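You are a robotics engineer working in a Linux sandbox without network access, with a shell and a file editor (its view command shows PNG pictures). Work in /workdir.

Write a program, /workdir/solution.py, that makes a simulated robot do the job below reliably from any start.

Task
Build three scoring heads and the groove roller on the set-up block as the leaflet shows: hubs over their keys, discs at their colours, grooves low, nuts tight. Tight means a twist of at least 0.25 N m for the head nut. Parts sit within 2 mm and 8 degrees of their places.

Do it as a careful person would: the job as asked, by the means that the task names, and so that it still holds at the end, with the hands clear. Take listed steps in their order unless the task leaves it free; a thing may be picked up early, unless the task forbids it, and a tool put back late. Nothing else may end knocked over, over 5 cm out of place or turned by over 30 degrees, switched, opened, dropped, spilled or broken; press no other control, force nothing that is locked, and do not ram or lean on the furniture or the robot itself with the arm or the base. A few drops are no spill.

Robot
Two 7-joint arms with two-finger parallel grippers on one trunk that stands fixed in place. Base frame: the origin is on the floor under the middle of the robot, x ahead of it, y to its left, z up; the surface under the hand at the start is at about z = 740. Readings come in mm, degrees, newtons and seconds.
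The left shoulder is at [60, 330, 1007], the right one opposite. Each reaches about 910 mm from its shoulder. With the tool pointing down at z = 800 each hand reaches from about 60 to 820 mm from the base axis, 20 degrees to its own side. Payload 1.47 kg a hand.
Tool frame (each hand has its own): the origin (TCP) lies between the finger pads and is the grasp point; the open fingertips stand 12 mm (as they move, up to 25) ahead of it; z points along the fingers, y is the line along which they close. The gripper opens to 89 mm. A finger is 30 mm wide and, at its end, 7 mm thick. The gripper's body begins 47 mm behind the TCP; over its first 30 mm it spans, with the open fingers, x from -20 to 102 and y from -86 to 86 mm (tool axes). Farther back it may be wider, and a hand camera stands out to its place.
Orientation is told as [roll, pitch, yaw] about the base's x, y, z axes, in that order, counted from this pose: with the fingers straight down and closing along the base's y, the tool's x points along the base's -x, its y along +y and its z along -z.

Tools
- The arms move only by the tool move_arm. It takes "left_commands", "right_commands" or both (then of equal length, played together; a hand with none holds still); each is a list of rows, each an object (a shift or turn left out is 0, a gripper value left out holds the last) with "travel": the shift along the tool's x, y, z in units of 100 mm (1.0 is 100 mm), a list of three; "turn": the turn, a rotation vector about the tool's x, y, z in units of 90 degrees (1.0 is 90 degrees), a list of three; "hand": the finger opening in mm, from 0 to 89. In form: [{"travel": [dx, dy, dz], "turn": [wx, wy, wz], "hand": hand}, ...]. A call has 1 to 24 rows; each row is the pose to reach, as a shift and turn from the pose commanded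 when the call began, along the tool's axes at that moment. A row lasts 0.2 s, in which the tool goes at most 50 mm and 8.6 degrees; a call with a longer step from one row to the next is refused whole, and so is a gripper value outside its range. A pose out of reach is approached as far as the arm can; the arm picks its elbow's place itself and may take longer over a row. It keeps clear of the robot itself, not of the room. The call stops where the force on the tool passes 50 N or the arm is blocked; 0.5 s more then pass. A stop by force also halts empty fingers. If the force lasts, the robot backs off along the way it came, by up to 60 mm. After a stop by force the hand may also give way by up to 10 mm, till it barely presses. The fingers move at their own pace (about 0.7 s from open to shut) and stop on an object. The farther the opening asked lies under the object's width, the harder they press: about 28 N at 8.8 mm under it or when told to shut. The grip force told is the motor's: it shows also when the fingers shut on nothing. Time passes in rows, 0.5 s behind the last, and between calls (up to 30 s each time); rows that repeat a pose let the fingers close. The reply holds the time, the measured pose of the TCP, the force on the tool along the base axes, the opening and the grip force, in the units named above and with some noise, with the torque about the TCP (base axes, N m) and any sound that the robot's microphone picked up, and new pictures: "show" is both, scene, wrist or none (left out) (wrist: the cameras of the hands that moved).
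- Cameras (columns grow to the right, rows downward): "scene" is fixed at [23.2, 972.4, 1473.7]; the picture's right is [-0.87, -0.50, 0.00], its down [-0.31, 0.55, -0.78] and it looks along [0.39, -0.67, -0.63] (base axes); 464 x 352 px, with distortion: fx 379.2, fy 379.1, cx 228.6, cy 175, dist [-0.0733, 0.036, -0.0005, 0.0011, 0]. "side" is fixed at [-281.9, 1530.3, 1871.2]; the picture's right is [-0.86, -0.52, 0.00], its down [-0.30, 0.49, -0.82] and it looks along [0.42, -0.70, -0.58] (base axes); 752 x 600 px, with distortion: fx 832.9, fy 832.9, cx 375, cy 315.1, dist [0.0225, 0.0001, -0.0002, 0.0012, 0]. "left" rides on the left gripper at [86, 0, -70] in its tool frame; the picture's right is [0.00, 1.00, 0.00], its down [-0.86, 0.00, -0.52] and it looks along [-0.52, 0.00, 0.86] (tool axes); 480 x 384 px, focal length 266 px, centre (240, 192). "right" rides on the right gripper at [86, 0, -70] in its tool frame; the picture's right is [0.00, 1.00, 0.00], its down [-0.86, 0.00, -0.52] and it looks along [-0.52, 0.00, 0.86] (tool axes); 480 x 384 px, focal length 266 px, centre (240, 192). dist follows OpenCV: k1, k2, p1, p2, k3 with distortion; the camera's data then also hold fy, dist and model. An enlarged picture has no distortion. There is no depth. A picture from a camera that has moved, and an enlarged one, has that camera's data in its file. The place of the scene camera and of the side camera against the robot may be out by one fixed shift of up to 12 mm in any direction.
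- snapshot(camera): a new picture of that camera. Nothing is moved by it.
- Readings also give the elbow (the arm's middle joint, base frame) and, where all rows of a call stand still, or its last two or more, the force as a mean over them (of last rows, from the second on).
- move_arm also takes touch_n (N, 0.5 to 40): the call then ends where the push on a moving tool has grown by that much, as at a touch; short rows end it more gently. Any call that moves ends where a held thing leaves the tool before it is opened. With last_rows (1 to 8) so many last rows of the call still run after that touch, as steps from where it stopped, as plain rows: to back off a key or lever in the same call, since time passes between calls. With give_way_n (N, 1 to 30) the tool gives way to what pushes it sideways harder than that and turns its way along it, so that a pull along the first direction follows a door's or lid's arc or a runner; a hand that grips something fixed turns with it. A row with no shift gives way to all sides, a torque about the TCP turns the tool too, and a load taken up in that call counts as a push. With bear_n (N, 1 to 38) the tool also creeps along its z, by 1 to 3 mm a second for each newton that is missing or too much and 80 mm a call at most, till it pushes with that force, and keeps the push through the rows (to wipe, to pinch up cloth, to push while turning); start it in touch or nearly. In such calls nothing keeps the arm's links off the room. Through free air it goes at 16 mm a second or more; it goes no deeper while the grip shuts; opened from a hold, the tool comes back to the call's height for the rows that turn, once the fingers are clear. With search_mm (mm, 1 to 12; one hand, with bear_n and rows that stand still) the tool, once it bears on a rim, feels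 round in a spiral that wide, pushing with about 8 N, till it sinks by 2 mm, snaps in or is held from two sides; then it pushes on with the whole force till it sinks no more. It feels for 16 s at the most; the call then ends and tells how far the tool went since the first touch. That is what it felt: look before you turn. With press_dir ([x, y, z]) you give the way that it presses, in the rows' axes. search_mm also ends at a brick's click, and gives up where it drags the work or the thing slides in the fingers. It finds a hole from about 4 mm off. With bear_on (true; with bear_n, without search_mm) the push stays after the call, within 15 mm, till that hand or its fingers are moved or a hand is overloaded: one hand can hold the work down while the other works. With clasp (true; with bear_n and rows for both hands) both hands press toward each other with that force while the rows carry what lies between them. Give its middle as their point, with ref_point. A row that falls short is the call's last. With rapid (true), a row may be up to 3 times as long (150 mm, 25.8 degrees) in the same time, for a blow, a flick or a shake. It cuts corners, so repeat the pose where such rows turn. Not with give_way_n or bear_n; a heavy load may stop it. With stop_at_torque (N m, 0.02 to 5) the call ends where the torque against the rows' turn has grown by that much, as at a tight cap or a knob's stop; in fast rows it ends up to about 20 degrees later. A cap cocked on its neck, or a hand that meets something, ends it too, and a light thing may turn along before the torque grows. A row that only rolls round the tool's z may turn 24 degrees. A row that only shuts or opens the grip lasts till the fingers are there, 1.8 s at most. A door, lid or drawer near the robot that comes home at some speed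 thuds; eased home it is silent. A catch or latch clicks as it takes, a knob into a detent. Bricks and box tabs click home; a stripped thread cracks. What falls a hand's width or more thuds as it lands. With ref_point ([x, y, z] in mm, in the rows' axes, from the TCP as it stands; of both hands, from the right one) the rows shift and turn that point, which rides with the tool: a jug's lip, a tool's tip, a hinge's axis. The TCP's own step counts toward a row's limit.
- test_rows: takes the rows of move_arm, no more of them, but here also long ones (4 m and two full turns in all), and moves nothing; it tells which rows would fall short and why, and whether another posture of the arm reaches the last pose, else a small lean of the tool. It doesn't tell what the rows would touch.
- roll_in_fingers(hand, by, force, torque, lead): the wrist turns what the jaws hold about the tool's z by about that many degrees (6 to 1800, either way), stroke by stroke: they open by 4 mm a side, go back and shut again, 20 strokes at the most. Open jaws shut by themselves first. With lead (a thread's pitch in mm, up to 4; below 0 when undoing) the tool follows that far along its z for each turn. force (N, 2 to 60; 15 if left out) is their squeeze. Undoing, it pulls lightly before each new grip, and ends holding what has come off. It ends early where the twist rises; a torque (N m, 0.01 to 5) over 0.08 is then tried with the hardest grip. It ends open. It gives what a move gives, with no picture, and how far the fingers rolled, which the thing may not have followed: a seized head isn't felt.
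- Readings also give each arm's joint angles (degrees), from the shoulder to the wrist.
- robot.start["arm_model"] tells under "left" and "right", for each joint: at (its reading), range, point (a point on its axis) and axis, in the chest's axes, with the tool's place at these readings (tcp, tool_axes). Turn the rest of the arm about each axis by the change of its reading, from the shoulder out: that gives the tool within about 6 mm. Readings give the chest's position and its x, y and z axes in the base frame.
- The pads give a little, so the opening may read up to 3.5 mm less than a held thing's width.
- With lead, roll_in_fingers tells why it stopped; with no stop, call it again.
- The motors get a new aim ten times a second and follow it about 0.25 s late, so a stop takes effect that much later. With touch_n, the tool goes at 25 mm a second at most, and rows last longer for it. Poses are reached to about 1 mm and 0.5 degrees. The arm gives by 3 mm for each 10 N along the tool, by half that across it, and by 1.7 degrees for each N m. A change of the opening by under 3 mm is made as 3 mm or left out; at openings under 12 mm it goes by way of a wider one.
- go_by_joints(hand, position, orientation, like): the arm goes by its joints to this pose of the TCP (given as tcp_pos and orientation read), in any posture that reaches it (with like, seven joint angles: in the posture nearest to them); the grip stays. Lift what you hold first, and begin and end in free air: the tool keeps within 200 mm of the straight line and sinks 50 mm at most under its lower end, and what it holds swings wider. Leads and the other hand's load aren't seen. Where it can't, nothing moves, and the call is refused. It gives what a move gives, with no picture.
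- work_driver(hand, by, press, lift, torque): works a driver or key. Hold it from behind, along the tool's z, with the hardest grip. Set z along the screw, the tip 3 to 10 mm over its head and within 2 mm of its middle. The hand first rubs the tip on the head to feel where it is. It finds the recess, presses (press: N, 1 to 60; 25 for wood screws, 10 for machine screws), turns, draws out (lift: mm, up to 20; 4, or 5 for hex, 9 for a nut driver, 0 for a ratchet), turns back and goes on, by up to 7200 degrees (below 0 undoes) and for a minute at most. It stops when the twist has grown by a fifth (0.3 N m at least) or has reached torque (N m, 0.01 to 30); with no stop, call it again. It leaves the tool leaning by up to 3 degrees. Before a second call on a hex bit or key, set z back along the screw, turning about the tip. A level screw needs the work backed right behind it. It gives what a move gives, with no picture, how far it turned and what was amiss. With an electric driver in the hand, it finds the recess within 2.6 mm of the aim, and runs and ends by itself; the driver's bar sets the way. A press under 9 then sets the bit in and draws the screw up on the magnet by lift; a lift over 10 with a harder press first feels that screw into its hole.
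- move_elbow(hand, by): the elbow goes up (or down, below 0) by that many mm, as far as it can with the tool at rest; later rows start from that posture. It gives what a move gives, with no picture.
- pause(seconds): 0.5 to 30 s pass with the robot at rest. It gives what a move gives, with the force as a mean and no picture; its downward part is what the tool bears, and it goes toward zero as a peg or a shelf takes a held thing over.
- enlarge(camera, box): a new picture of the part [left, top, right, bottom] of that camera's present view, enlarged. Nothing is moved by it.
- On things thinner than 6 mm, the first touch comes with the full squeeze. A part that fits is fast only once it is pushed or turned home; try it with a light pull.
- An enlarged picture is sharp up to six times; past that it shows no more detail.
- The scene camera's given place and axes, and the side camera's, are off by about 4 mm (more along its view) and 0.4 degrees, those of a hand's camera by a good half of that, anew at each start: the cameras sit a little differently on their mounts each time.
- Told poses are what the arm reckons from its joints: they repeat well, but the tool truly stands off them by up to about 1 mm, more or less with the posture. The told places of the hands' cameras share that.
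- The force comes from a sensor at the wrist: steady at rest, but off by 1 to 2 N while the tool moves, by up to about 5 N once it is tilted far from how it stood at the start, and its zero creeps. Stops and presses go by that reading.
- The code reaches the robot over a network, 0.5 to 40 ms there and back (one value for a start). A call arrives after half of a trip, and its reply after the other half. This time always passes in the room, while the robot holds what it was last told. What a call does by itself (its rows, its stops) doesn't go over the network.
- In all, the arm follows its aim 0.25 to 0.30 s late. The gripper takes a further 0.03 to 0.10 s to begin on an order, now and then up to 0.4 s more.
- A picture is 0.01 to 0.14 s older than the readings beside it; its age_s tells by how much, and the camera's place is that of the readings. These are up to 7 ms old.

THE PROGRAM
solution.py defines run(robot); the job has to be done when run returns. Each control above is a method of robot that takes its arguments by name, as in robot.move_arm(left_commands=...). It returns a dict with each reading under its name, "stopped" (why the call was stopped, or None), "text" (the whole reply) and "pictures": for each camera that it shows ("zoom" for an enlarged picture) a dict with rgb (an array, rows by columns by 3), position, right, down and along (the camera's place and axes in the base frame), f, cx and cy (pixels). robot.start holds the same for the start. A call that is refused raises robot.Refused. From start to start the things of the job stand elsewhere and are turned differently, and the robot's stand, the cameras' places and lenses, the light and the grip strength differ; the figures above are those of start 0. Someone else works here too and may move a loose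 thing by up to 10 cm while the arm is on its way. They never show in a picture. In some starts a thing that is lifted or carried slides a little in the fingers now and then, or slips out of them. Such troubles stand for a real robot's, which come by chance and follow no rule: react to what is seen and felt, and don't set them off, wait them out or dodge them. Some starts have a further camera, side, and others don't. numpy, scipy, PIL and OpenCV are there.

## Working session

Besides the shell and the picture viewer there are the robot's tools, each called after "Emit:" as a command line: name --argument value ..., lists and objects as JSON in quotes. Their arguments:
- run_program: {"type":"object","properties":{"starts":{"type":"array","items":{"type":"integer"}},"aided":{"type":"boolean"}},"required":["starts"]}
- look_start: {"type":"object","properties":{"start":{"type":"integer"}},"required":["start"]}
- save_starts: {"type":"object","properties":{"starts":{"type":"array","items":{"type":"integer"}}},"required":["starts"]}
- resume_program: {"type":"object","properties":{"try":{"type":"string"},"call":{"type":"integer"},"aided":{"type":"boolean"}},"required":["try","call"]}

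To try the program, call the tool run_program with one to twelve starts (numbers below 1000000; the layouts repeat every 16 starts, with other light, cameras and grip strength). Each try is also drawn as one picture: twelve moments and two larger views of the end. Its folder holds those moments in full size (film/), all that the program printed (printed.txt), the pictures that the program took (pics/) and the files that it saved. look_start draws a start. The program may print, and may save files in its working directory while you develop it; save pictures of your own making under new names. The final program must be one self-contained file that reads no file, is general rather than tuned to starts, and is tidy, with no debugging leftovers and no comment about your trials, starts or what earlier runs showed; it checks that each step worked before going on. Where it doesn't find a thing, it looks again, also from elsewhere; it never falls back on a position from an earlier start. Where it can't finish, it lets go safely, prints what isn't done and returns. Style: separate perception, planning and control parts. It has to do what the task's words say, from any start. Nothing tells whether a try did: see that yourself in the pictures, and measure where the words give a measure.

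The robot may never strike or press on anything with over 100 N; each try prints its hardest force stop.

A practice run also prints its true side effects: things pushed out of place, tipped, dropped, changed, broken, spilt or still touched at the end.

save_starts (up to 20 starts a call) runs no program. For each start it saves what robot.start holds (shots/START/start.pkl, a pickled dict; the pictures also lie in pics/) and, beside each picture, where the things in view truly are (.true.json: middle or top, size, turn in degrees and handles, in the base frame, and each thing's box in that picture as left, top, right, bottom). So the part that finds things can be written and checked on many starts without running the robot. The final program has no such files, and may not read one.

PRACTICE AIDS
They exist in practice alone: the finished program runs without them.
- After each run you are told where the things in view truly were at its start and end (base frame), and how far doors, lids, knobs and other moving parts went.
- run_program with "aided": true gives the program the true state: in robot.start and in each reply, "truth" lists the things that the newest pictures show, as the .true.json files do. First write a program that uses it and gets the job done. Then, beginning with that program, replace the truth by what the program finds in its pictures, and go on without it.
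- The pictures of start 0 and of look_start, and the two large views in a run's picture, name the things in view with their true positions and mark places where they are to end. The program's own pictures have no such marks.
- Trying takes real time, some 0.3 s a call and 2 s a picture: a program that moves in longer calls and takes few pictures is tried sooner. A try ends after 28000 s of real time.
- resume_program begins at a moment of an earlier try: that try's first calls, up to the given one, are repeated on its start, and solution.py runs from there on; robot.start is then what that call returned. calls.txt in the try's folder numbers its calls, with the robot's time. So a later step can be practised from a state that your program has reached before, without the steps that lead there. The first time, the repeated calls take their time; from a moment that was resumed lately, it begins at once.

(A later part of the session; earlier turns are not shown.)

View /tmp/a.png

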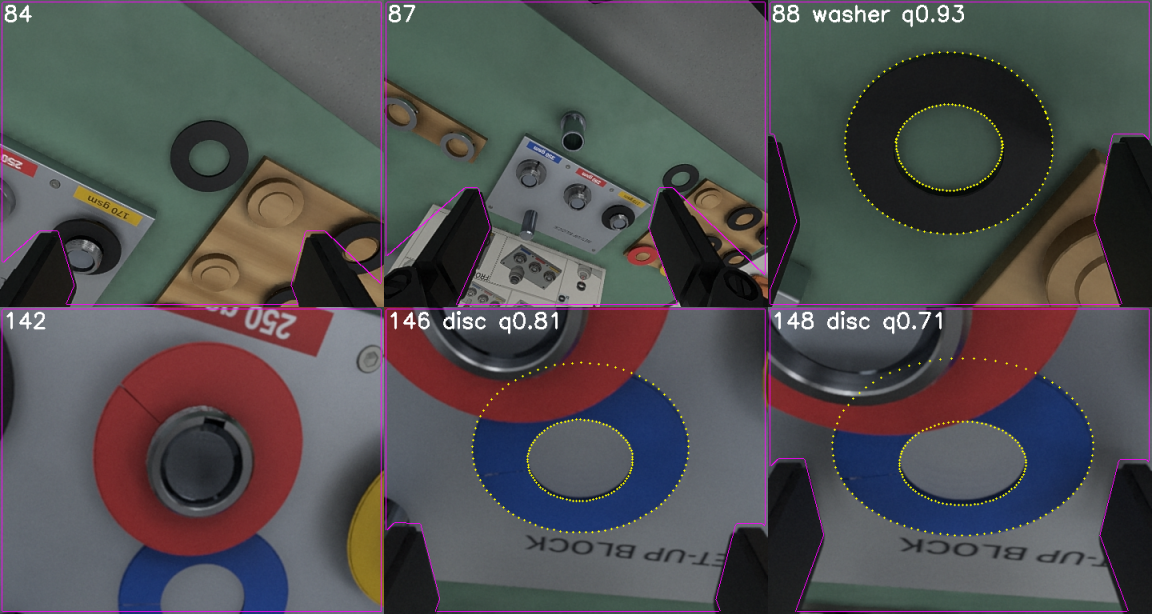

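```bash
cd /workdir; ls; wc -l src/*.py dev/*.py; cat build.sh; cat src/a_head.py
```

```text
build.sh
dev
pics
runs
shots
solution.py
src
start0
   180 src/a_head.py
   377 src/b_perception.py
   454 src/c_planning.py
   111 src/d_control.py
   505 src/e_job.py
    42 dev/base.py
     8 dev/ed.py
    36 dev/exp.py
    88 dev/fit0.py
    42 dev/kin0.py
    35 dev/lib.py
    39 dev/meas.py
     8 dev/mont.py
    26 dev/ortho.py
    14 dev/show.py
    17 dev/sum.py
    12 dev/x_bundle.py
    28 dev/x_drop.py
    31 dev/x_gather.py
    66 dev/x_log.py
  2119 total
#!/bin/bash
cd /workdir; cat src/[a-y]_*.py "$@" > solution.py; python3 -B -c "compile(open('solution.py').read(),'s','exec')"
"""Builds three scoring heads and the groove roller on the set-up block.

The hand cameras find the block and the parts by their circular edges. The left arm fits
the parts in the leaflet's order; the right arm brings it what lies out of its reach.

Lengths are in mm, angles in degrees, forces in N, all in the robot's base frame.
A pose is [x, y, z, roll, pitch, yaw]; its yaw is not wrapped, as it follows the wrist joint.
"""

import itertools
from dataclasses import dataclass, field

import cv2
import numpy as np
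from scipy.ndimage import minimum_filter1d, uniform_filter1d
from scipy.optimize import least_squares
from scipy.sparse.csgraph import dijkstra
from scipy.spatial.transform import Rotation

UP = np.array([0.0, 0.0, 1.0])


class Setback(Exception):
    """A step did not work out; it may be tried again after a fresh look."""


class Impasse(Exception):
    """The job cannot be carried on."""


# ======================================================================================
# The things of the job and the gripper
# ======================================================================================

@dataclass(frozen=True)
class Shape:
    """A turned part. Heights are counted from its top face, upward."""

    height: float
    radius: float
    edges: tuple            # circles that show in a picture: (radius, height, weight)
    solids: tuple           # tubes that hide what is behind them: (low, high, inner, outer)
    grip_width: float = 0   # its diameter where the fingers hold it
    grip_depth: float = 0   # how far under its top the fingertips go
    fine_edges: tuple = ()  # further circles that show only in a close-up
    matt: bool = False      # so dull that only its silhouette shows
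    shoulder: float = 0     # how far over its foot the parts that go on it rest

    @property
    def approach_opening(self):
        return self.grip_width + 12

    @property
    def extent(self):
        """The radius of a close-up that holds all of it."""
        return max(self.radius, self.height / 1.6)

    @property
    def thin(self):
        """So thin that it swings between the pads at the least push."""
        return self.height < 5

    def rims(self, axis):
        """Points around its tubes' ends, from its top, when its axis points this way."""
        rings = [outer * heading(np.arange(0, 360, 20)) + height * UP
                 for low, high, _, outer in self.solids for height in (low, high)]
        return np.concatenate(rings) @ frame_about(axis).T


PEG = Shape(25, 12.7, ((10.7, 0, 1), (12.7, -2, 1)), ((-25, -2, 0, 12.7), (-2, 0, 0, 10.7)))
HUB = Shape(28, 25.4, ((12.9, -0.5, 1), (15.5, 0, 0.8), (25.45, -18.7, 0.7)),
            ((-28, -18.7, 12.9, 25.4), (-18.7, -18.1, 12.9, 24.8), (-18.1, -3, 12.9, 16.65), (-3, -1.5, 12.9, 16),
             (-1.5, -0.5, 12.9, 15.4), (-0.5, 0, 13.3, 15.4)), 33.3, 15,
            ((24.85, -18.1, 0.7), (25.45, -27.35, 0.6)), shoulder=10)
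WASHER = Shape(3.3, 32.15, ((16.8, 0, 1), (32.15, 0, 1), (32.15, -3.3, 1), (16.8, -3.3, 0.5)),
               ((-3.3, 0, 16.8, 32.15),), 64.5, 6.5, matt=True)
DISC = Shape(2.4, 34.5, ((16.85, 0, 1), (34.55, -1.1, 1)), ((-2.4, 0, 16.85, 33),), 69, 5.5)
NUT = Shape(8, 25.4, ((16.9, 0, 1), (25.4, -0.4, 1)), ((-8, 0, 16.9, 24.9),), 50.8, 6.5)
SLEEVE = Shape(66, 19.8, ((12.85, 0, 1), (14.5, 0, 0.5), (15.7, -1.3, 0.7), (19.65, -53.7, 0.6)),
               ((-66, -53.7, 12.9, 19.5), (-53.7, -1.3, 12.9, 15.7), (-1.3, 0, 12.9, 14.5)), 31.4, 28, shoulder=12.7)
ROLLER = Shape(40, 33.3, ((15.95, -0.85, 1), (28.8, 0, 1), (33, -7, 0.7)),
               ((-40, -36, 16, 29.6), (-36, -8.55, 16, 33.28), (-8.55, -7, 16, 33), (-7, -0.85, 16, 29.6),
                (-0.85, 0, 16.8, 28.8)), 66.6, 28,
               ((16.8, 0, 0.7), (29.6, -0.85, 0.7), (33.3, -8.55, 0.7), (33.3, -25.7, 0.7)))
COLLAR = Shape(12.7, 21, ((16.05, -0.5, 1), (21.05, -0.5, 1), (21.05, -12.2, 0.7), (16.05, -12.2, 0.7)),
               ((-12.7, 0, 16.5, 20.5),), 42, 10.5)


@dataclass(frozen=True)
class Kind:
    name: str
    shape: Shape
    count: int
    raised: bool = False    # laid out on a wooden boss, not on the bare bench
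    colour: str = None

    def laid_out_top(self, bench_z):
        return bench_z + BOSS_HEIGHT * self.raised + self.shape.height


COLOURS = ("yellow", "red", "blue")
KINDS = {kind.name: kind for kind in (
    Kind("hub", HUB, 3),
    Kind("washer", WASHER, 6, raised=True),
    *(Kind(f"{colour} disc", DISC, 1, raised=True, colour=colour) for colour in COLOURS),
    Kind("nut", NUT, 3, raised=True),
    Kind("sleeve", SLEEVE, 1),
    Kind("roller", ROLLER, 1),
    Kind("collar", COLLAR, 1),
)}

NOMINAL_BENCH_Z = 740
BOSS_HEIGHT = 17
BOSS_RADIUS = 22
BLOCK_HEIGHT = 14
PEG_SPACING = 94
LABEL_SPACING = 98
LABEL_TO_PEG = 42
SHORT_PEG, TALL_PEG = 25, 52
TALL_PEG_PLACE = (94, -47)      # behind and left of the middle peg
THREAD_LEAD = 1.5
NUT_TORQUE = 0.35               # N m, with a margin over the 0.25 asked for

FINGERS_DOWN = np.diag([-1.0, 1.0, -1.0])
FULL_OPENING = 89
PAD_HALF_WIDTH = 14.5
CAMERA_PLACE = np.array([86.0, 0.0, -70.0])
CAMERA_AXES = np.array([[0, 1, 0], [-0.856, 0, -0.517], [-0.517, 0, 0.856]])


def tool_axes(pose):
    """The tool's x, y and z as columns, for one pose or many."""
    return Rotation.from_euler("xyz", np.asarray(pose)[..., 3:], degrees=True).as_matrix() @ FINGERS_DOWN


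def tip_reach(opening):
    """How far the fingertips stand ahead of the TCP."""
    return np.interp(opening, [15, 32, 42, 51, 65, 69, 75, 89], [25.5, 24.9, 24.1, 22.8, 19.9, 19, 17.3, 12.2])


def finger_corners(opening):
    """The corners of both fingers in the tool frame: [finger, tip or root, corner, xyz]."""
    inner = opening / 2
    tip = [(x, y, tip_reach(opening)) for x in (-PAD_HALF_WIDTH, PAD_HALF_WIDTH) for y in (inner + 1, inner + 8)]
    root = [(x, y, -47) for x in (-PAD_HALF_WIDTH, PAD_HALF_WIDTH) for y in (inner + 2, inner + 26)]
    return np.array([tip, root]) * np.array([[1, 1, 1], [1, -1, 1]])[:, None, None]


def unit(vector):
    return vector / np.linalg.norm(vector, axis=-1, keepdims=True)


def heading(angle):
    """The level unit vector at this angle from the base's x."""
    angle = np.radians(angle)
    return np.stack([np.cos(angle), np.sin(angle), np.zeros_like(angle)], -1)


def direction_of(vector):
    return np.degrees(np.arctan2(vector[..., 1], vector[..., 0]))


def wrap(angle):
    return (angle + 180) % 360 - 180


def apart(a, b):
    """The level distance between places."""
    return np.linalg.norm(np.asarray(a)[..., :2] - np.asarray(b)[..., :2], axis=-1)


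def lean_of(axis):
    return np.degrees(np.arccos(np.clip(axis[2], -1, 1)))


def frame_about(axis):
    """The base's axes, as columns, after the shortest turn that lays z along the given axis."""
    return Rotation.from_rotvec(lean_of(axis) * heading(direction_of(axis) + 90), degrees=True).as_matrix()
```

```bash
cd /workdir; cat src/e_job.py
```

```text
# ======================================================================================
# The job
# ======================================================================================

class Explorer:
    """Moves the hands about to learn where the block and the parts are."""

    def __init__(self, robot):
        self.robot = robot
        self.left, self.right = Hand(robot, "left"), Hand(robot, "right")
        self.bench = Bench()

    def rise(self, hand):
        """Takes a hand straight up, out from among the parts."""
        if hand.pose[2] < self.bench.z + 115:
            hand.shift(np.r_[0, 0, self.bench.z + 120 - hand.pose[2], 0, 0, 0])

    def park(self, hand):
        """Takes a hand out to its own side, clear of the work."""
        outward = 40 * hand.arm.sign
        pose = np.r_[hand.arm.shoulder[:2] + 360 * heading(outward)[:2], self.bench.z + 220, 0, 0, outward + 45 * hand.arm.sign]
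        if apart(hand.pose, pose) > 20:
            hand.move(plan_route(hand.arm, self.bench, hand.pose, pose, gripper_points(FULL_OPENING), 30))

    def travel(self, hand, goal, opening=None):
        """Takes a hand to a pose: high over everything if empty, close over the ground if it holds a part."""
        other = self.right if hand is self.left else self.left
        if hand.arm.sign * (goal[1] - other.pose[1]) < 420:
            self.park(other)
        if hand.hold:
            hand.move(plan_low_route(hand.arm, self.bench, hand.hold, hand.pose, goal), step=15)
        else:
            hand.raise_elbow()
            points = gripper_points(max(hand.opening, opening or 0))
            hand.move(plan_route(hand.arm, self.bench, hand.pose, goal, points, 15, self.bench.z + SLEEVE.height), opening=opening)

    def stand_to_see(self, hand, place, distance, yaw=0, slant=28):
        self.travel(hand, plan_view(hand.arm, self.bench, place, distance, yaw, slant), FULL_OPENING)

    def label_views(self):
        for hand in (self.left, self.right):
            yield hand.view(self.robot.start["pictures"][hand.side])
        for x, y in itertools.product((500, 620, 400), (200, 0, 400)):
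            self.stand_to_see(self.left, np.array([x, y, self.bench.z]), 380)
            yield self.left.look()

    def find_block(self):
        """Finds the block by its labels, then measures its pegs."""
        for view in self.label_views():
            for score, labels in find_labels(view)[:1]:
                if score > 0.03:
                    self.sketch_block(labels)
                    try:
                        return self.measure_pegs()
                    except Setback:
                        self.bench = Bench()
        raise Setback("the set-up block was not found")

    def sketch_block(self, labels):
        bench = self.bench
        right_label, middle_label, left_label = sorted(labels.values(), key=lambda place: place[1])
        bench.front = direction_of(left_label - right_label) + 90
        bench.middle = np.mean([right_label, middle_label, left_label], 0) - LABEL_TO_PEG * heading(bench.front)[:2]
        places = {colour: (0, PEG_SPACING * np.round(bench.block_offsets(place)[1] / PEG_SPACING), SHORT_PEG)
                  for colour, place in labels.items()}
        for name, (behind, left, length) in {**places, "tall": (*TALL_PEG_PLACE, TALL_PEG)}.items():
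            bench.pegs[name] = Peg(name, bench.beside_block(behind, left, BLOCK_HEIGHT + length), length)
        self.stand_to_see(self.left, bench.beside_block(-40, 0), 330)
        self.map_bench(self.left)

    def sight_from_all_sides(self, hand, things, stances):
        """Looks at things, {name: (shape, rough top)}, from stances, (name, distance, yaw), with the camera as told."""
        sightings = []
        for name, distance, yaw in stances:
            shape, top = things[name]
            self.stand_to_see(hand, top, distance, yaw, slant=33)
            view = hand.look_at(top, shape.radius + 16, calibrated=False)
            fit = fit_shape(shape, view, top, span=12)
            if fit.quality > 0.5 and np.linalg.norm(fit.top - top) < 18:
                sightings.append((name, view, fit.top))
        while len(sightings) >= 0.7 * len(stances) and {name for name, _, _ in sightings} == set(things):
            misses = solve_mount(sightings, {})[2]
            if misses.max() < 0.9:
                return sightings
            del sightings[misses.argmax()]
        raise Setback(f"the pictures of the {hand.side} hand do not agree")

    def feel_height(self, hand, place):
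        """The height of a flat spot, by a light touch with the fingertips."""
        opening = 14
        self.travel(hand, np.r_[place + (tip_reach(opening) + 14) * UP, 0, 0, hand.pose[5]], opening)
        if hand.lower(28, 1.5, 3) < 2:
            raise Setback("the peg is not where it was seen")
        height = hand.pose[2] - tip_reach(opening)
        hand.move(raised(hand.pose, 15))
        return height

    def measure_pegs(self):
        """Measures the pegs, and with them how the left camera sits on its hand."""
        bench, hand = self.bench, self.left
        left, middle, right = sorted(COLOURS, key=lambda colour: -bench.pegs[colour].top[1])
        stances = [(middle, 280, 20), (middle, 280, 200), (middle, 170, 280), (middle, 170, 190), (middle, 170, 100),
                   (left, 170, 105), (right, 170, 95), ("tall", 180, 60), ("tall", 150, 10),
                   (right, 170, 20), (left, 170, 20), (middle, 170, 20)]
        sightings = self.sight_from_all_sides(hand, {name: (PEG, peg.top) for name, peg in bench.pegs.items()}, stances)
        tops = solve_mount(sightings, {})[1]
        if max(abs(apart(tops[end], tops[middle]) - PEG_SPACING) for end in (left, right)) > 6:
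            raise Setback("these are not the block's pegs")
        hand.mount, tops, _ = solve_mount(sightings, {middle: self.feel_height(hand, tops[middle])})
        hand.calibrated = True
        for name, peg in bench.pegs.items():
            peg.top = tops[name]
        bench.middle, bench.front = tops[middle], direction_of(tops[left] - tops[right]) + 90
        bench.z = np.mean([peg.top[2] - peg.length for peg in bench.pegs.values()]) - BLOCK_HEIGHT

    def calibrate_right(self):
        """Learns how the right camera sits on its hand, from a part that stands near."""
        hand = self.right
        for part in sorted((part for part in self.bench.parts if part.kind.shape in (NUT, HUB, COLLAR)),
                           key=lambda part: apart(part.top, hand.arm.shoulder) + 150 * (part.kind.shape is not NUT))[:4]:
            stances = [("part", distance, hand.arm.middle_yaw(part.top) + turn)
                       for distance, turn in ((190, 150), (190, 60), (190, -30), (190, -120), (280, 0), (280, 150))]
            try:
                sightings = self.sight_from_all_sides(hand, {"part": (part.kind.shape, part.top)}, stances)
            except Setback:
                continue
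            hand.mount, tops, _ = solve_mount(sightings, {"part": part.kind.laid_out_top(self.bench.z)})
            hand.calibrated, part.top = True, tops["part"]
            return

    def map_bench(self, hand):
        """Takes a wide picture and notes where it shows bare bench."""
        bench, view = self.bench, hand.look()
        if hand.bench_colour is None:
            behind, left = bench.block_offsets(bench.grid.xy)
            strip = bench.grid.at_height(bench.z)[(np.abs(behind + 125) < 60) & (np.abs(left + 135) < 265)]
            hand.bench_colour = np.median(view.colours(strip[view.sees(strip)]), axis=0)
        bench.bare |= bare_bench(view, bench.grid.at_height(bench.z), hand.bench_colour)
        return view

    def missing(self):
        """The kinds of which not all parts are accounted for."""
        known = self.bench.parts + [part for peg in self.bench.pegs.values() for part in peg.fitted]
        return [kind for kind in KINDS.values() if sum(part.kind is kind for part in known) < kind.count]

    def look_for_parts(self, hand):
        """Notes the parts, not known yet, that a hand sees from where it is."""
        bench, view = self.bench, self.map_bench(hand)
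        grid = Grid(view.origin[:2] - 420, view.origin[:2] + 480, 1.5)
        leaflets, tried = bench.leaflets(), []
        for place in likely_places(view, grid, bench.z, self.missing()):
            behind, left = bench.block_offsets(place)
            taken = [top for top, _ in bench.standing()] + tried
            if (behind < -215 or abs(left) > 620 or bench.grid.read(leaflets, place) or len(tried) > 8 or not self.missing()
                    or any(apart(view.along_sight(place, top[2]), top) < 28 for top in taken)):
                continue
            close = hand.look_at(place - 8 * UP, 52)
            kind, fit = identify(close, place, bench.z + np.array([0, BOSS_HEIGHT])) or (None, None)
            if kind in self.missing() and all(apart(fit.top, top) > 30 for top, _ in bench.standing()):
                bench.parts.append(Part(kind, fit.top))
                self.note(bench.parts[-1], close, fit)
            else:
                tried.append(place)

    def look_for_fallen(self, hand, kind, place):
        """Notes a part of this kind if one lies, in whatever way, around a place, and a closer look bears that out."""
        bench, shape = self.bench, kind.shape
        floors = bench.z + np.array([0, 12, 24, 36])
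        known = [top for top, _ in bench.standing([peg for peg in bench.pegs.values() if peg.takes_next(kind)])]
        view, tried = hand.look_at(place, 120), []
        for guess in likely_poses(shape, view, place, 80, floors):
            if len(tried) > 3 or guess.quality < 0.25:
                break
            if any(apart(view.along_sight(guess.top, top[2]), top) < 18 for top in known + tried):
                continue
            tried.append(guess.top)
            close = hand.look_at(guess.top - guess.axis * shape.height / 3, shape.extent + 18)
            fits = [fit_shape(shape, close, start.top, start.axis, span=2, freedom=5)
                    for start in [guess, *likely_poses(shape, close, guess.top, 10, floors)[:10]]]
            fit = max(fits, key=lambda fit: fit.quality)
            rests_at = Part(kind, fit.top, fit.axis).lowest_z() - bench.z
            if shows(kind, close, fit, 0.5) and -5 < rests_at < 85 and all(apart(fit.top, top) > 12 for top in known):
                part = Part(kind, fit.top)
                self.note(part, close, fit)
                self.stand_to_see(hand, part.top, 170, hand.pose[5], slant=33)
                if self.sight(hand, part, 6):
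                    bench.parts.append(part)
                return

    def note(self, part, view, fit):
        """Takes over what an enlarged picture shows of a part. One that stands flat is set on its support."""
        bench, shape = self.bench, part.kind.shape
        support = min(bench.supports(fit.top), key=lambda z: abs(z + shape.height - fit.top[2]))
        stands = lean_of(fit.axis) < 2 and abs(support + shape.height - fit.top[2]) < 0.022 * np.linalg.norm(fit.top - view.origin)
        part.top, part.axis = (view.along_sight(fit.top, support + shape.height), UP) if stands else (fit.top, fit.axis)
        part.on_boss = stands and support > bench.z + BLOCK_HEIGHT + 1
        if stands and support == bench.z:
            bench.bare |= apart(bench.grid.xy, part.top) < shape.radius + 6
        if shape is HUB:
            keyway, clearness = keyway_direction(view, fit)
            if clearness > 0.4 or part.keyway is None:
                part.keyway = direction_of(keyway @ frame_about(fit.axis))

    def sight(self, hand, part, span):
        """Fits a part near where it should be, in an enlarged picture: (view, fit), or None if it is not there."""
        shape = part.kind.shape
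        view = hand.look_at(part.top - part.axis * shape.height / 3, shape.extent + span + 4)
        fit = fit_leaning(shape, view, part.top, part.axis, span)
        return (view, fit) if shows(part.kind, view, fit, 0.42) and abs(fit.top[2] - part.top[2]) < 8 else None

    def check_place(self, hand, part, span):
        """Makes sure that a part is where it should be, and measures it anew."""
        sighting = self.sight(hand, part, span)
        if sighting is None:
            self.bench.parts.remove(part)
            self.bench.lost.append(part)
            raise Setback(f"the {part.kind.name} is not where it should be")
        self.note(part, *sighting)

    def survey(self):
        bench = self.bench
        for hand, behind, left in ((self.left, -40, 0), (self.left, -40, 310), (self.left, 70, 310),
                                   (self.right, -40, -260), (self.right, -40, -430), (self.right, 170, -370)):
            self.stand_to_see(hand, bench.beside_block(behind, left), 330)
            self.look_for_parts(hand)
        bench.bosses = [np.r_[part.top[:2], bench.z + BOSS_HEIGHT] for part in bench.parts if part.on_boss]

    def search(self, kind, near):
        """Looks for one more part of a kind, first around a place and then all over the bench."""
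        bench, count = self.bench, sum(part.kind is kind for part in self.bench.parts)
        for spot, turn in plan_search(bench, near):
            hand = self.left if apart(spot, self.left.arm.shoulder) < apart(spot, self.right.arm.shoulder) + 120 else self.right
            try:
                self.stand_to_see(hand, spot, 230, hand.arm.middle_yaw(spot) + hand.arm.sign * turn, slant=25)
                for look in (lambda: self.look_for_fallen(hand, kind, spot), lambda: self.look_for_parts(hand)):
                    look()
                    if sum(part.kind is kind for part in bench.parts) > count:
                        return
            except Setback:
                self.rise(hand)
        raise Impasse(f"no {kind.name} was found")


class Fitter(Explorer):
    """Carries the parts to their pegs and fits them."""

    ATTEMPTS = 10

    def check_others(self, hand, parts):
        """Makes sure that those of the parts that a hand can see still stand in their places; returns the others."""
        view, unseen = self.map_bench(hand), []
        for part in parts:
            vacant = looks_vacant(view, part.kind.shape, part.top, part.axis, hand.bench_colour)
            if vacant is None:
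                unseen.append(part)
            elif vacant:
                self.check_place(hand, part, 12)
        return unseen

    def check_way(self, hand, carry):
        """Looks from above whether the parts beside a carry's way are where they were."""
        unseen = [part for part in self.bench.near_way(carry.hold.part.top, carry.goal) if part is not carry.hold.part]
        while unseen:
            middle = np.mean([part.top for part in unseen], axis=0)
            aim = min(unseen, key=lambda part: apart(part.top, middle))
            self.stand_to_see(hand, aim.top, 280, carry.pick_yaw)
            unseen = [part for part in self.check_others(hand, unseen) if part is not aim]

    def reach_for(self, hand, hold, yaw):
        """Brings the open fingers around a part, looking at it on the way."""
        part = hold.part
        shape = part.kind.shape
        hover = shape.grip_depth + 22 + shape.radius * np.hypot(*part.axis[:2])
        self.travel(hand, raised(hold.grasps(yaw), hover), shape.approach_opening)
        self.check_place(hand, part, 12)
        self.check_others(hand, self.bench.near_way(part.top, part.top))
        hand.settle(raised(hold.grasps(yaw), hover - 12), within=0.7)
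        if hand.lower(hand.pose[2] - hold.grasps(yaw)[2], 3, 4) > 2.5:
            raise Setback(f"the fingers met something beside the {part.kind.name}")
        self.check_place(hand, part, 4)
        if np.linalg.norm(hold.grasps(yaw)[:3] - hand.pose[:3]) > 4:
            raise Setback(f"the {part.kind.name} is not between the fingers")

    def pick(self, hand, carry):
        part = carry.hold.part
        self.check_way(hand, carry)
        self.reach_for(hand, carry.hold, carry.pick_yaw)
        axes = tool_axes(hand.pose)
        keyway = None if part.keyway is None else frame_about(part.axis) @ heading(part.keyway) @ axes
        hand.hold = Hold(part, (part.top - hand.pose[:3]) @ axes * [1, 0, 1], unit(part.axis @ axes * [1, 0, 1]), keyway)
        self.bench.parts.remove(part)
        hand.set_opening(part.kind.shape.grip_width - 10)
        hand.lower(-8, 4, 20)
        hand.check_grip()

    def measure_hold(self, hand):
        """Looks how the part really lies between the fingers; tells whether it could be made out."""
        hand.check_grip()
        hold, pose = hand.hold, hand.pose
        shape, axes = hold.part.kind.shape, tool_axes(pose)
        view = hand.look_at(hold.part.top - hold.part.axis * shape.height / 3, shape.extent + 12)
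        fit = fit_held(shape, view, hold.part.top, hold.part.axis, hinge=axes[:, 1])
        if fit.quality < (0.42 if shape.matt else 0.5):
            return False
        hold.top, hold.axis = (fit.top - pose[:3]) @ axes, fit.axis @ axes
        if shape is HUB:
            keyway, clearness = keyway_direction(view, fit)
            if clearness > 0.4 and keyway @ axes @ hold.keyway > np.cos(np.radians(25)):
                hold.keyway = keyway @ axes
        return True

    def let_go(self, hand, resting_top):
        """Opens the fingers, lifts them clear and looks whether the part has come to rest as meant."""
        hold, part = hand.hold, hand.hold.part
        if hold.keyway is not None:
            part.keyway = direction_of(tool_axes(hand.pose) @ hold.keyway)
        part.top, part.axis, hand.hold = resting_top, UP, None
        self.bench.parts.append(part)
        hand.set_opening(part.kind.shape.approach_opening)
        hand.move(raised(hand.pose, part.kind.shape.grip_depth + 22), step=15)
        self.check_place(hand, part, 4)

    def set_down(self, hand, top, yaw):
        """Stands the held part on the bench."""
        hold = hand.hold
        self.travel(hand, raised(hold.poses(top, yaw), 10))
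        if self.measure_hold(hand):
            hand.settle(raised(hold.poses(top, yaw), 7), within=1)
            hand.lower(16, 1.5, 3)
        else:
            hand.lower(20, 1.5, 15)     # firmly, which rights a part that has swung between the pads
        hand.check_grip()
        self.let_go(hand, np.r_[hold.part.top[:2], top[2]])

    def bring_nearer(self, part, peg):
        """Stands a part upright where the left hand can take it well, with either hand."""
        spots = plan_set_down_spots(self.bench, part, peg.top, self.left.arm)
        pitches = (0, -8, -15, 8, 20, 30, 38, 45) if lean_of(part.axis) < 45 else (-30, -22, 45, 52, 60, 68, 75)
        carries = {hand: plan_carry(hand.arm, self.bench, part, spots, pitches) for hand in (self.right, self.left)}
        hand = min(carries, key=lambda hand: carries[hand].cost if carries[hand] else np.inf)
        if carries[hand] is None:
            raise Setback(f"the {part.kind.name} cannot be gripped where it is")
        if not hand.calibrated:
            self.calibrate_right()
        self.pick(hand, carries[hand])
        self.set_down(hand, carries[hand].goal, carries[hand].goal_yaw)

    def pose_over_peg(self, hold, peg, yaw, gap, offset=(0, 0, 0)):
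        if hold.keyway is not None:
            yaw += wrap(self.bench.front - hold.keyway_at_yaw_zero() - yaw) + offset[2]
        return hold.poses(np.r_[peg.top[:2] + offset[:2], peg.entry_z() + hold.part.kind.shape.height + gap], yaw)

    def slide_on(self, hand, peg, yaw):
        """Lowers the held part over the peg: a thin ring or a nut onto the neck's cone, anything else all the way."""
        hold = hand.hold
        shape = hold.part.kind.shape
        self.travel(hand, self.pose_over_peg(hold, peg, yaw, 9))
        end_z = peg.entry_z() + shape.height - 3 if shape is NUT else peg.seat(shape)[2]
        slack = 1.5 if shape in (HUB, NUT) else 5
        for offset in ((0, 0, 0), (0, 0, 0), (1, 0, 3), (-1, 0, -3), (0, 1, 6), (0, -1, -6)):
            if not self.measure_hold(hand) or lean_of(hold.part.axis) > 20:
                break
            hand.settle(self.pose_over_peg(hold, peg, yaw, 2, offset))
            if shape.thin:
                hand.lower(3.8, 1, 2.5)
                return hand.check_grip()
            for force in (5, 10):
                hand.lower(placed(hand.pose, hold.top[None])[0, 2] - end_z + 2, 1.5, force)
                hand.check_grip()
                if hold.part.top[2] < end_z + slack:
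                    return
            hand.move(raised(hand.pose, peg.entry_z() + shape.height + 6 - hold.part.top[2]), step=4)
        raise Setback(f"the {hold.part.kind.name} does not go on the {peg.name} peg")

    def tighten(self, hand, peg):
        """Runs down the nut that the fingers are around until the twist has risen, keeping them level with it."""
        nut, seat, bout = hand.hold.part, peg.seat(NUT), 440
        for _ in range(7):
            hand.reply = self.robot.roll_in_fingers(hand=hand.side, by=bout, force=15, torque=NUT_TORQUE, lead=THREAD_LEAD)
            if hand.reply["stopped"]:
                break
            nut.top = np.r_[seat[:2], max(nut.top[2] - THREAD_LEAD * bout / 360, seat[2] + 0.7)]
            hand.settle(intended_hold(nut, 0).poses(nut.top, hand.pose[5]), within=0.6)
        peg.tight = "torque asked for" in (hand.reply["stopped"] or "")

    def press_home(self, hand, part, peg):
        """Pushes a ring that hangs on the hub's neck down, with a fingertip on either side of the neck."""
        opening = HUB.grip_width + 5
        yaws = yaw_choices(hand.arm, peg.top)
        poses = pose_with([0, 0, tip_reach(opening)], np.r_[peg.top[:2], part.bulk()[0][2] + 6], angle_choices(hand.arm, peg.top, [0])[0])
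        across_slope = np.abs(np.cos(np.radians(yaws - direction_of(part.axis))))
        pose = poses[np.argmin(hand.arm.strain(poses) + 2 * across_slope + np.abs(yaws - hand.arm.bearing(peg.top) - 25) / 120)]
        self.travel(hand, pose, opening)
        hand.settle(pose)
        hand.lower(part.bulk()[0][2] + 8 - peg.seat(part.kind.shape)[2], 1.5, 8)
        hand.move(raised(pose, 10), step=15)
        hand.set_opening(FULL_OPENING)
        part.top, part.axis = peg.seat(part.kind.shape), UP
        self.check_place(hand, part, 3)

    def advance(self, part, peg):
        """Takes a part one step further: nearer to its peg, onto it, or home on it."""
        hand, shape = self.left, part.kind.shape
        if shape.thin and peg.has_caught(part):
            return self.press_home(hand, part, peg)
        pitches = (0,) if shape is NUT else (0, -8, -15, 8)
        carry = plan_carry(hand.arm, self.bench, part, [peg.seat(shape)], pitches, peg)
        if carry is None:
            return self.bring_nearer(part, peg)
        if shape is NUT and peg.has_caught(part) and lean_of(part.axis) < 3:
            self.reach_for(hand, carry.hold, carry.goal_yaw)
            hand.hold = carry.hold
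            self.bench.parts.remove(part)
        else:
            self.pick(hand, carry)
            self.slide_on(hand, peg, carry.goal_yaw)
        if shape is NUT:
            self.tighten(hand, peg)
        self.let_go(hand, peg.seat(shape))

    def put_aside(self, hand):
        """Stands the held part on the nearest free spot."""
        part = hand.hold.part
        yaws = hand.pose[5] + np.array([0, -20, 20, -45, 45, -90, 90])
        for spot in plan_set_down_spots(self.bench, part, part.top, self.left.arm):
            poses = raised(hand.hold.poses(spot, yaws), 4)
            costs = stance_costs(hand.arm, self.bench, self.bench.heights(clutter=False), part.kind.shape, poses, 30)
            if np.isfinite(costs.min()):
                return self.set_down(hand, spot, yaws[(costs + np.abs(yaws - yaws[0]) / 90).argmin()])

    def recover(self, hand):
        """After a setback, leaves a hand empty and clear of everything."""
        if hand.hold and hand.is_holding():
            try:
                self.put_aside(hand)
            except Setback as setback:
                print(f"While putting a part aside: {setback}")
        if hand.hold:
            if hand.is_holding():
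                hand.lower(100, 3, 3)
                hand.set_opening(hand.hold.part.kind.shape.approach_opening)
            hand.hold.part.top = placed(hand.pose, hand.hold.top[None])[0]
            self.bench.lost.append(hand.hold.part)
            hand.hold = None
        self.rise(hand)

    def fit(self, kind, peg):
        """Gets a part of this kind home on the peg."""
        bench = self.bench
        for _ in range(self.ATTEMPTS):
            try:
                while bench.lost:
                    part = bench.lost.pop()
                    self.search(part.kind, part.top)
                if not any(part.kind is kind for part in bench.parts):
                    self.search(kind, bench.beside_block(270, -350))
                part = min((part for part in bench.parts if part.kind is kind), key=lambda part: apart(part.top, peg.top))
                if peg.is_home(part) and (peg.tight or kind.shape is not NUT):
                    bench.parts.remove(part)
                    peg.fitted.append(Part(kind, peg.seat(kind.shape)))
                    return
                self.advance(part, peg)
            except Setback as setback:
                print(f"{kind.name.capitalize()} for the {peg.name} peg: {setback}")
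                for hand in (self.left, self.right):
                    self.recover(hand)
        raise Impasse(f"the {kind.name} could not be fitted")

    def inspect(self):
        """Looks at the block from above; returns the pegs whose topmost part is not seen at home."""
        self.stand_to_see(self.left, self.bench.beside_block(30, 0, 50), 260, yaw=20)
        return [peg for peg in self.bench.pegs.values() if not self.sight(self.left, peg.fitted[-1], span=2)]

    def withdraw(self):
        """Leaves both hands empty and well above the bench."""
        for hand in (self.right, self.left):
            try:
                self.recover(hand)
                if hand.pose[2] < self.bench.z + 220:
                    self.park(hand)
            except (Setback, self.robot.Refused) as problem:
                print(f"The {hand.side} hand could not be drawn back: {problem}")


def leaflet_steps():
    """(kind, peg) in the leaflet's order."""
    layers = ("hub", "washer", "{} disc", "washer", "nut")
    heads = [(layer.format(colour), colour) for layer in layers for colour in COLOURS]
    return heads + [(name, "tall") for name in ("sleeve", "roller", "collar")]


def run(robot):
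    fitter, steps = Fitter(robot), leaflet_steps()
    try:
        fitter.find_block()
        fitter.survey()
        while steps:
            name, peg = steps[0]
            fitter.fit(KINDS[name], fitter.bench.pegs[peg])
            steps.pop(0)
        for peg in fitter.inspect():
            print(f"Not confirmed: the {peg.fitted[-1].kind.name} on the {peg.name} peg")
    except (Setback, Impasse, robot.Refused) as problem:
        print(f"Stopped: {problem}. Not done:", ", ".join(f"{name} on the {peg} peg" for name, peg in steps) or "the last look")
    fitter.withdraw()
```

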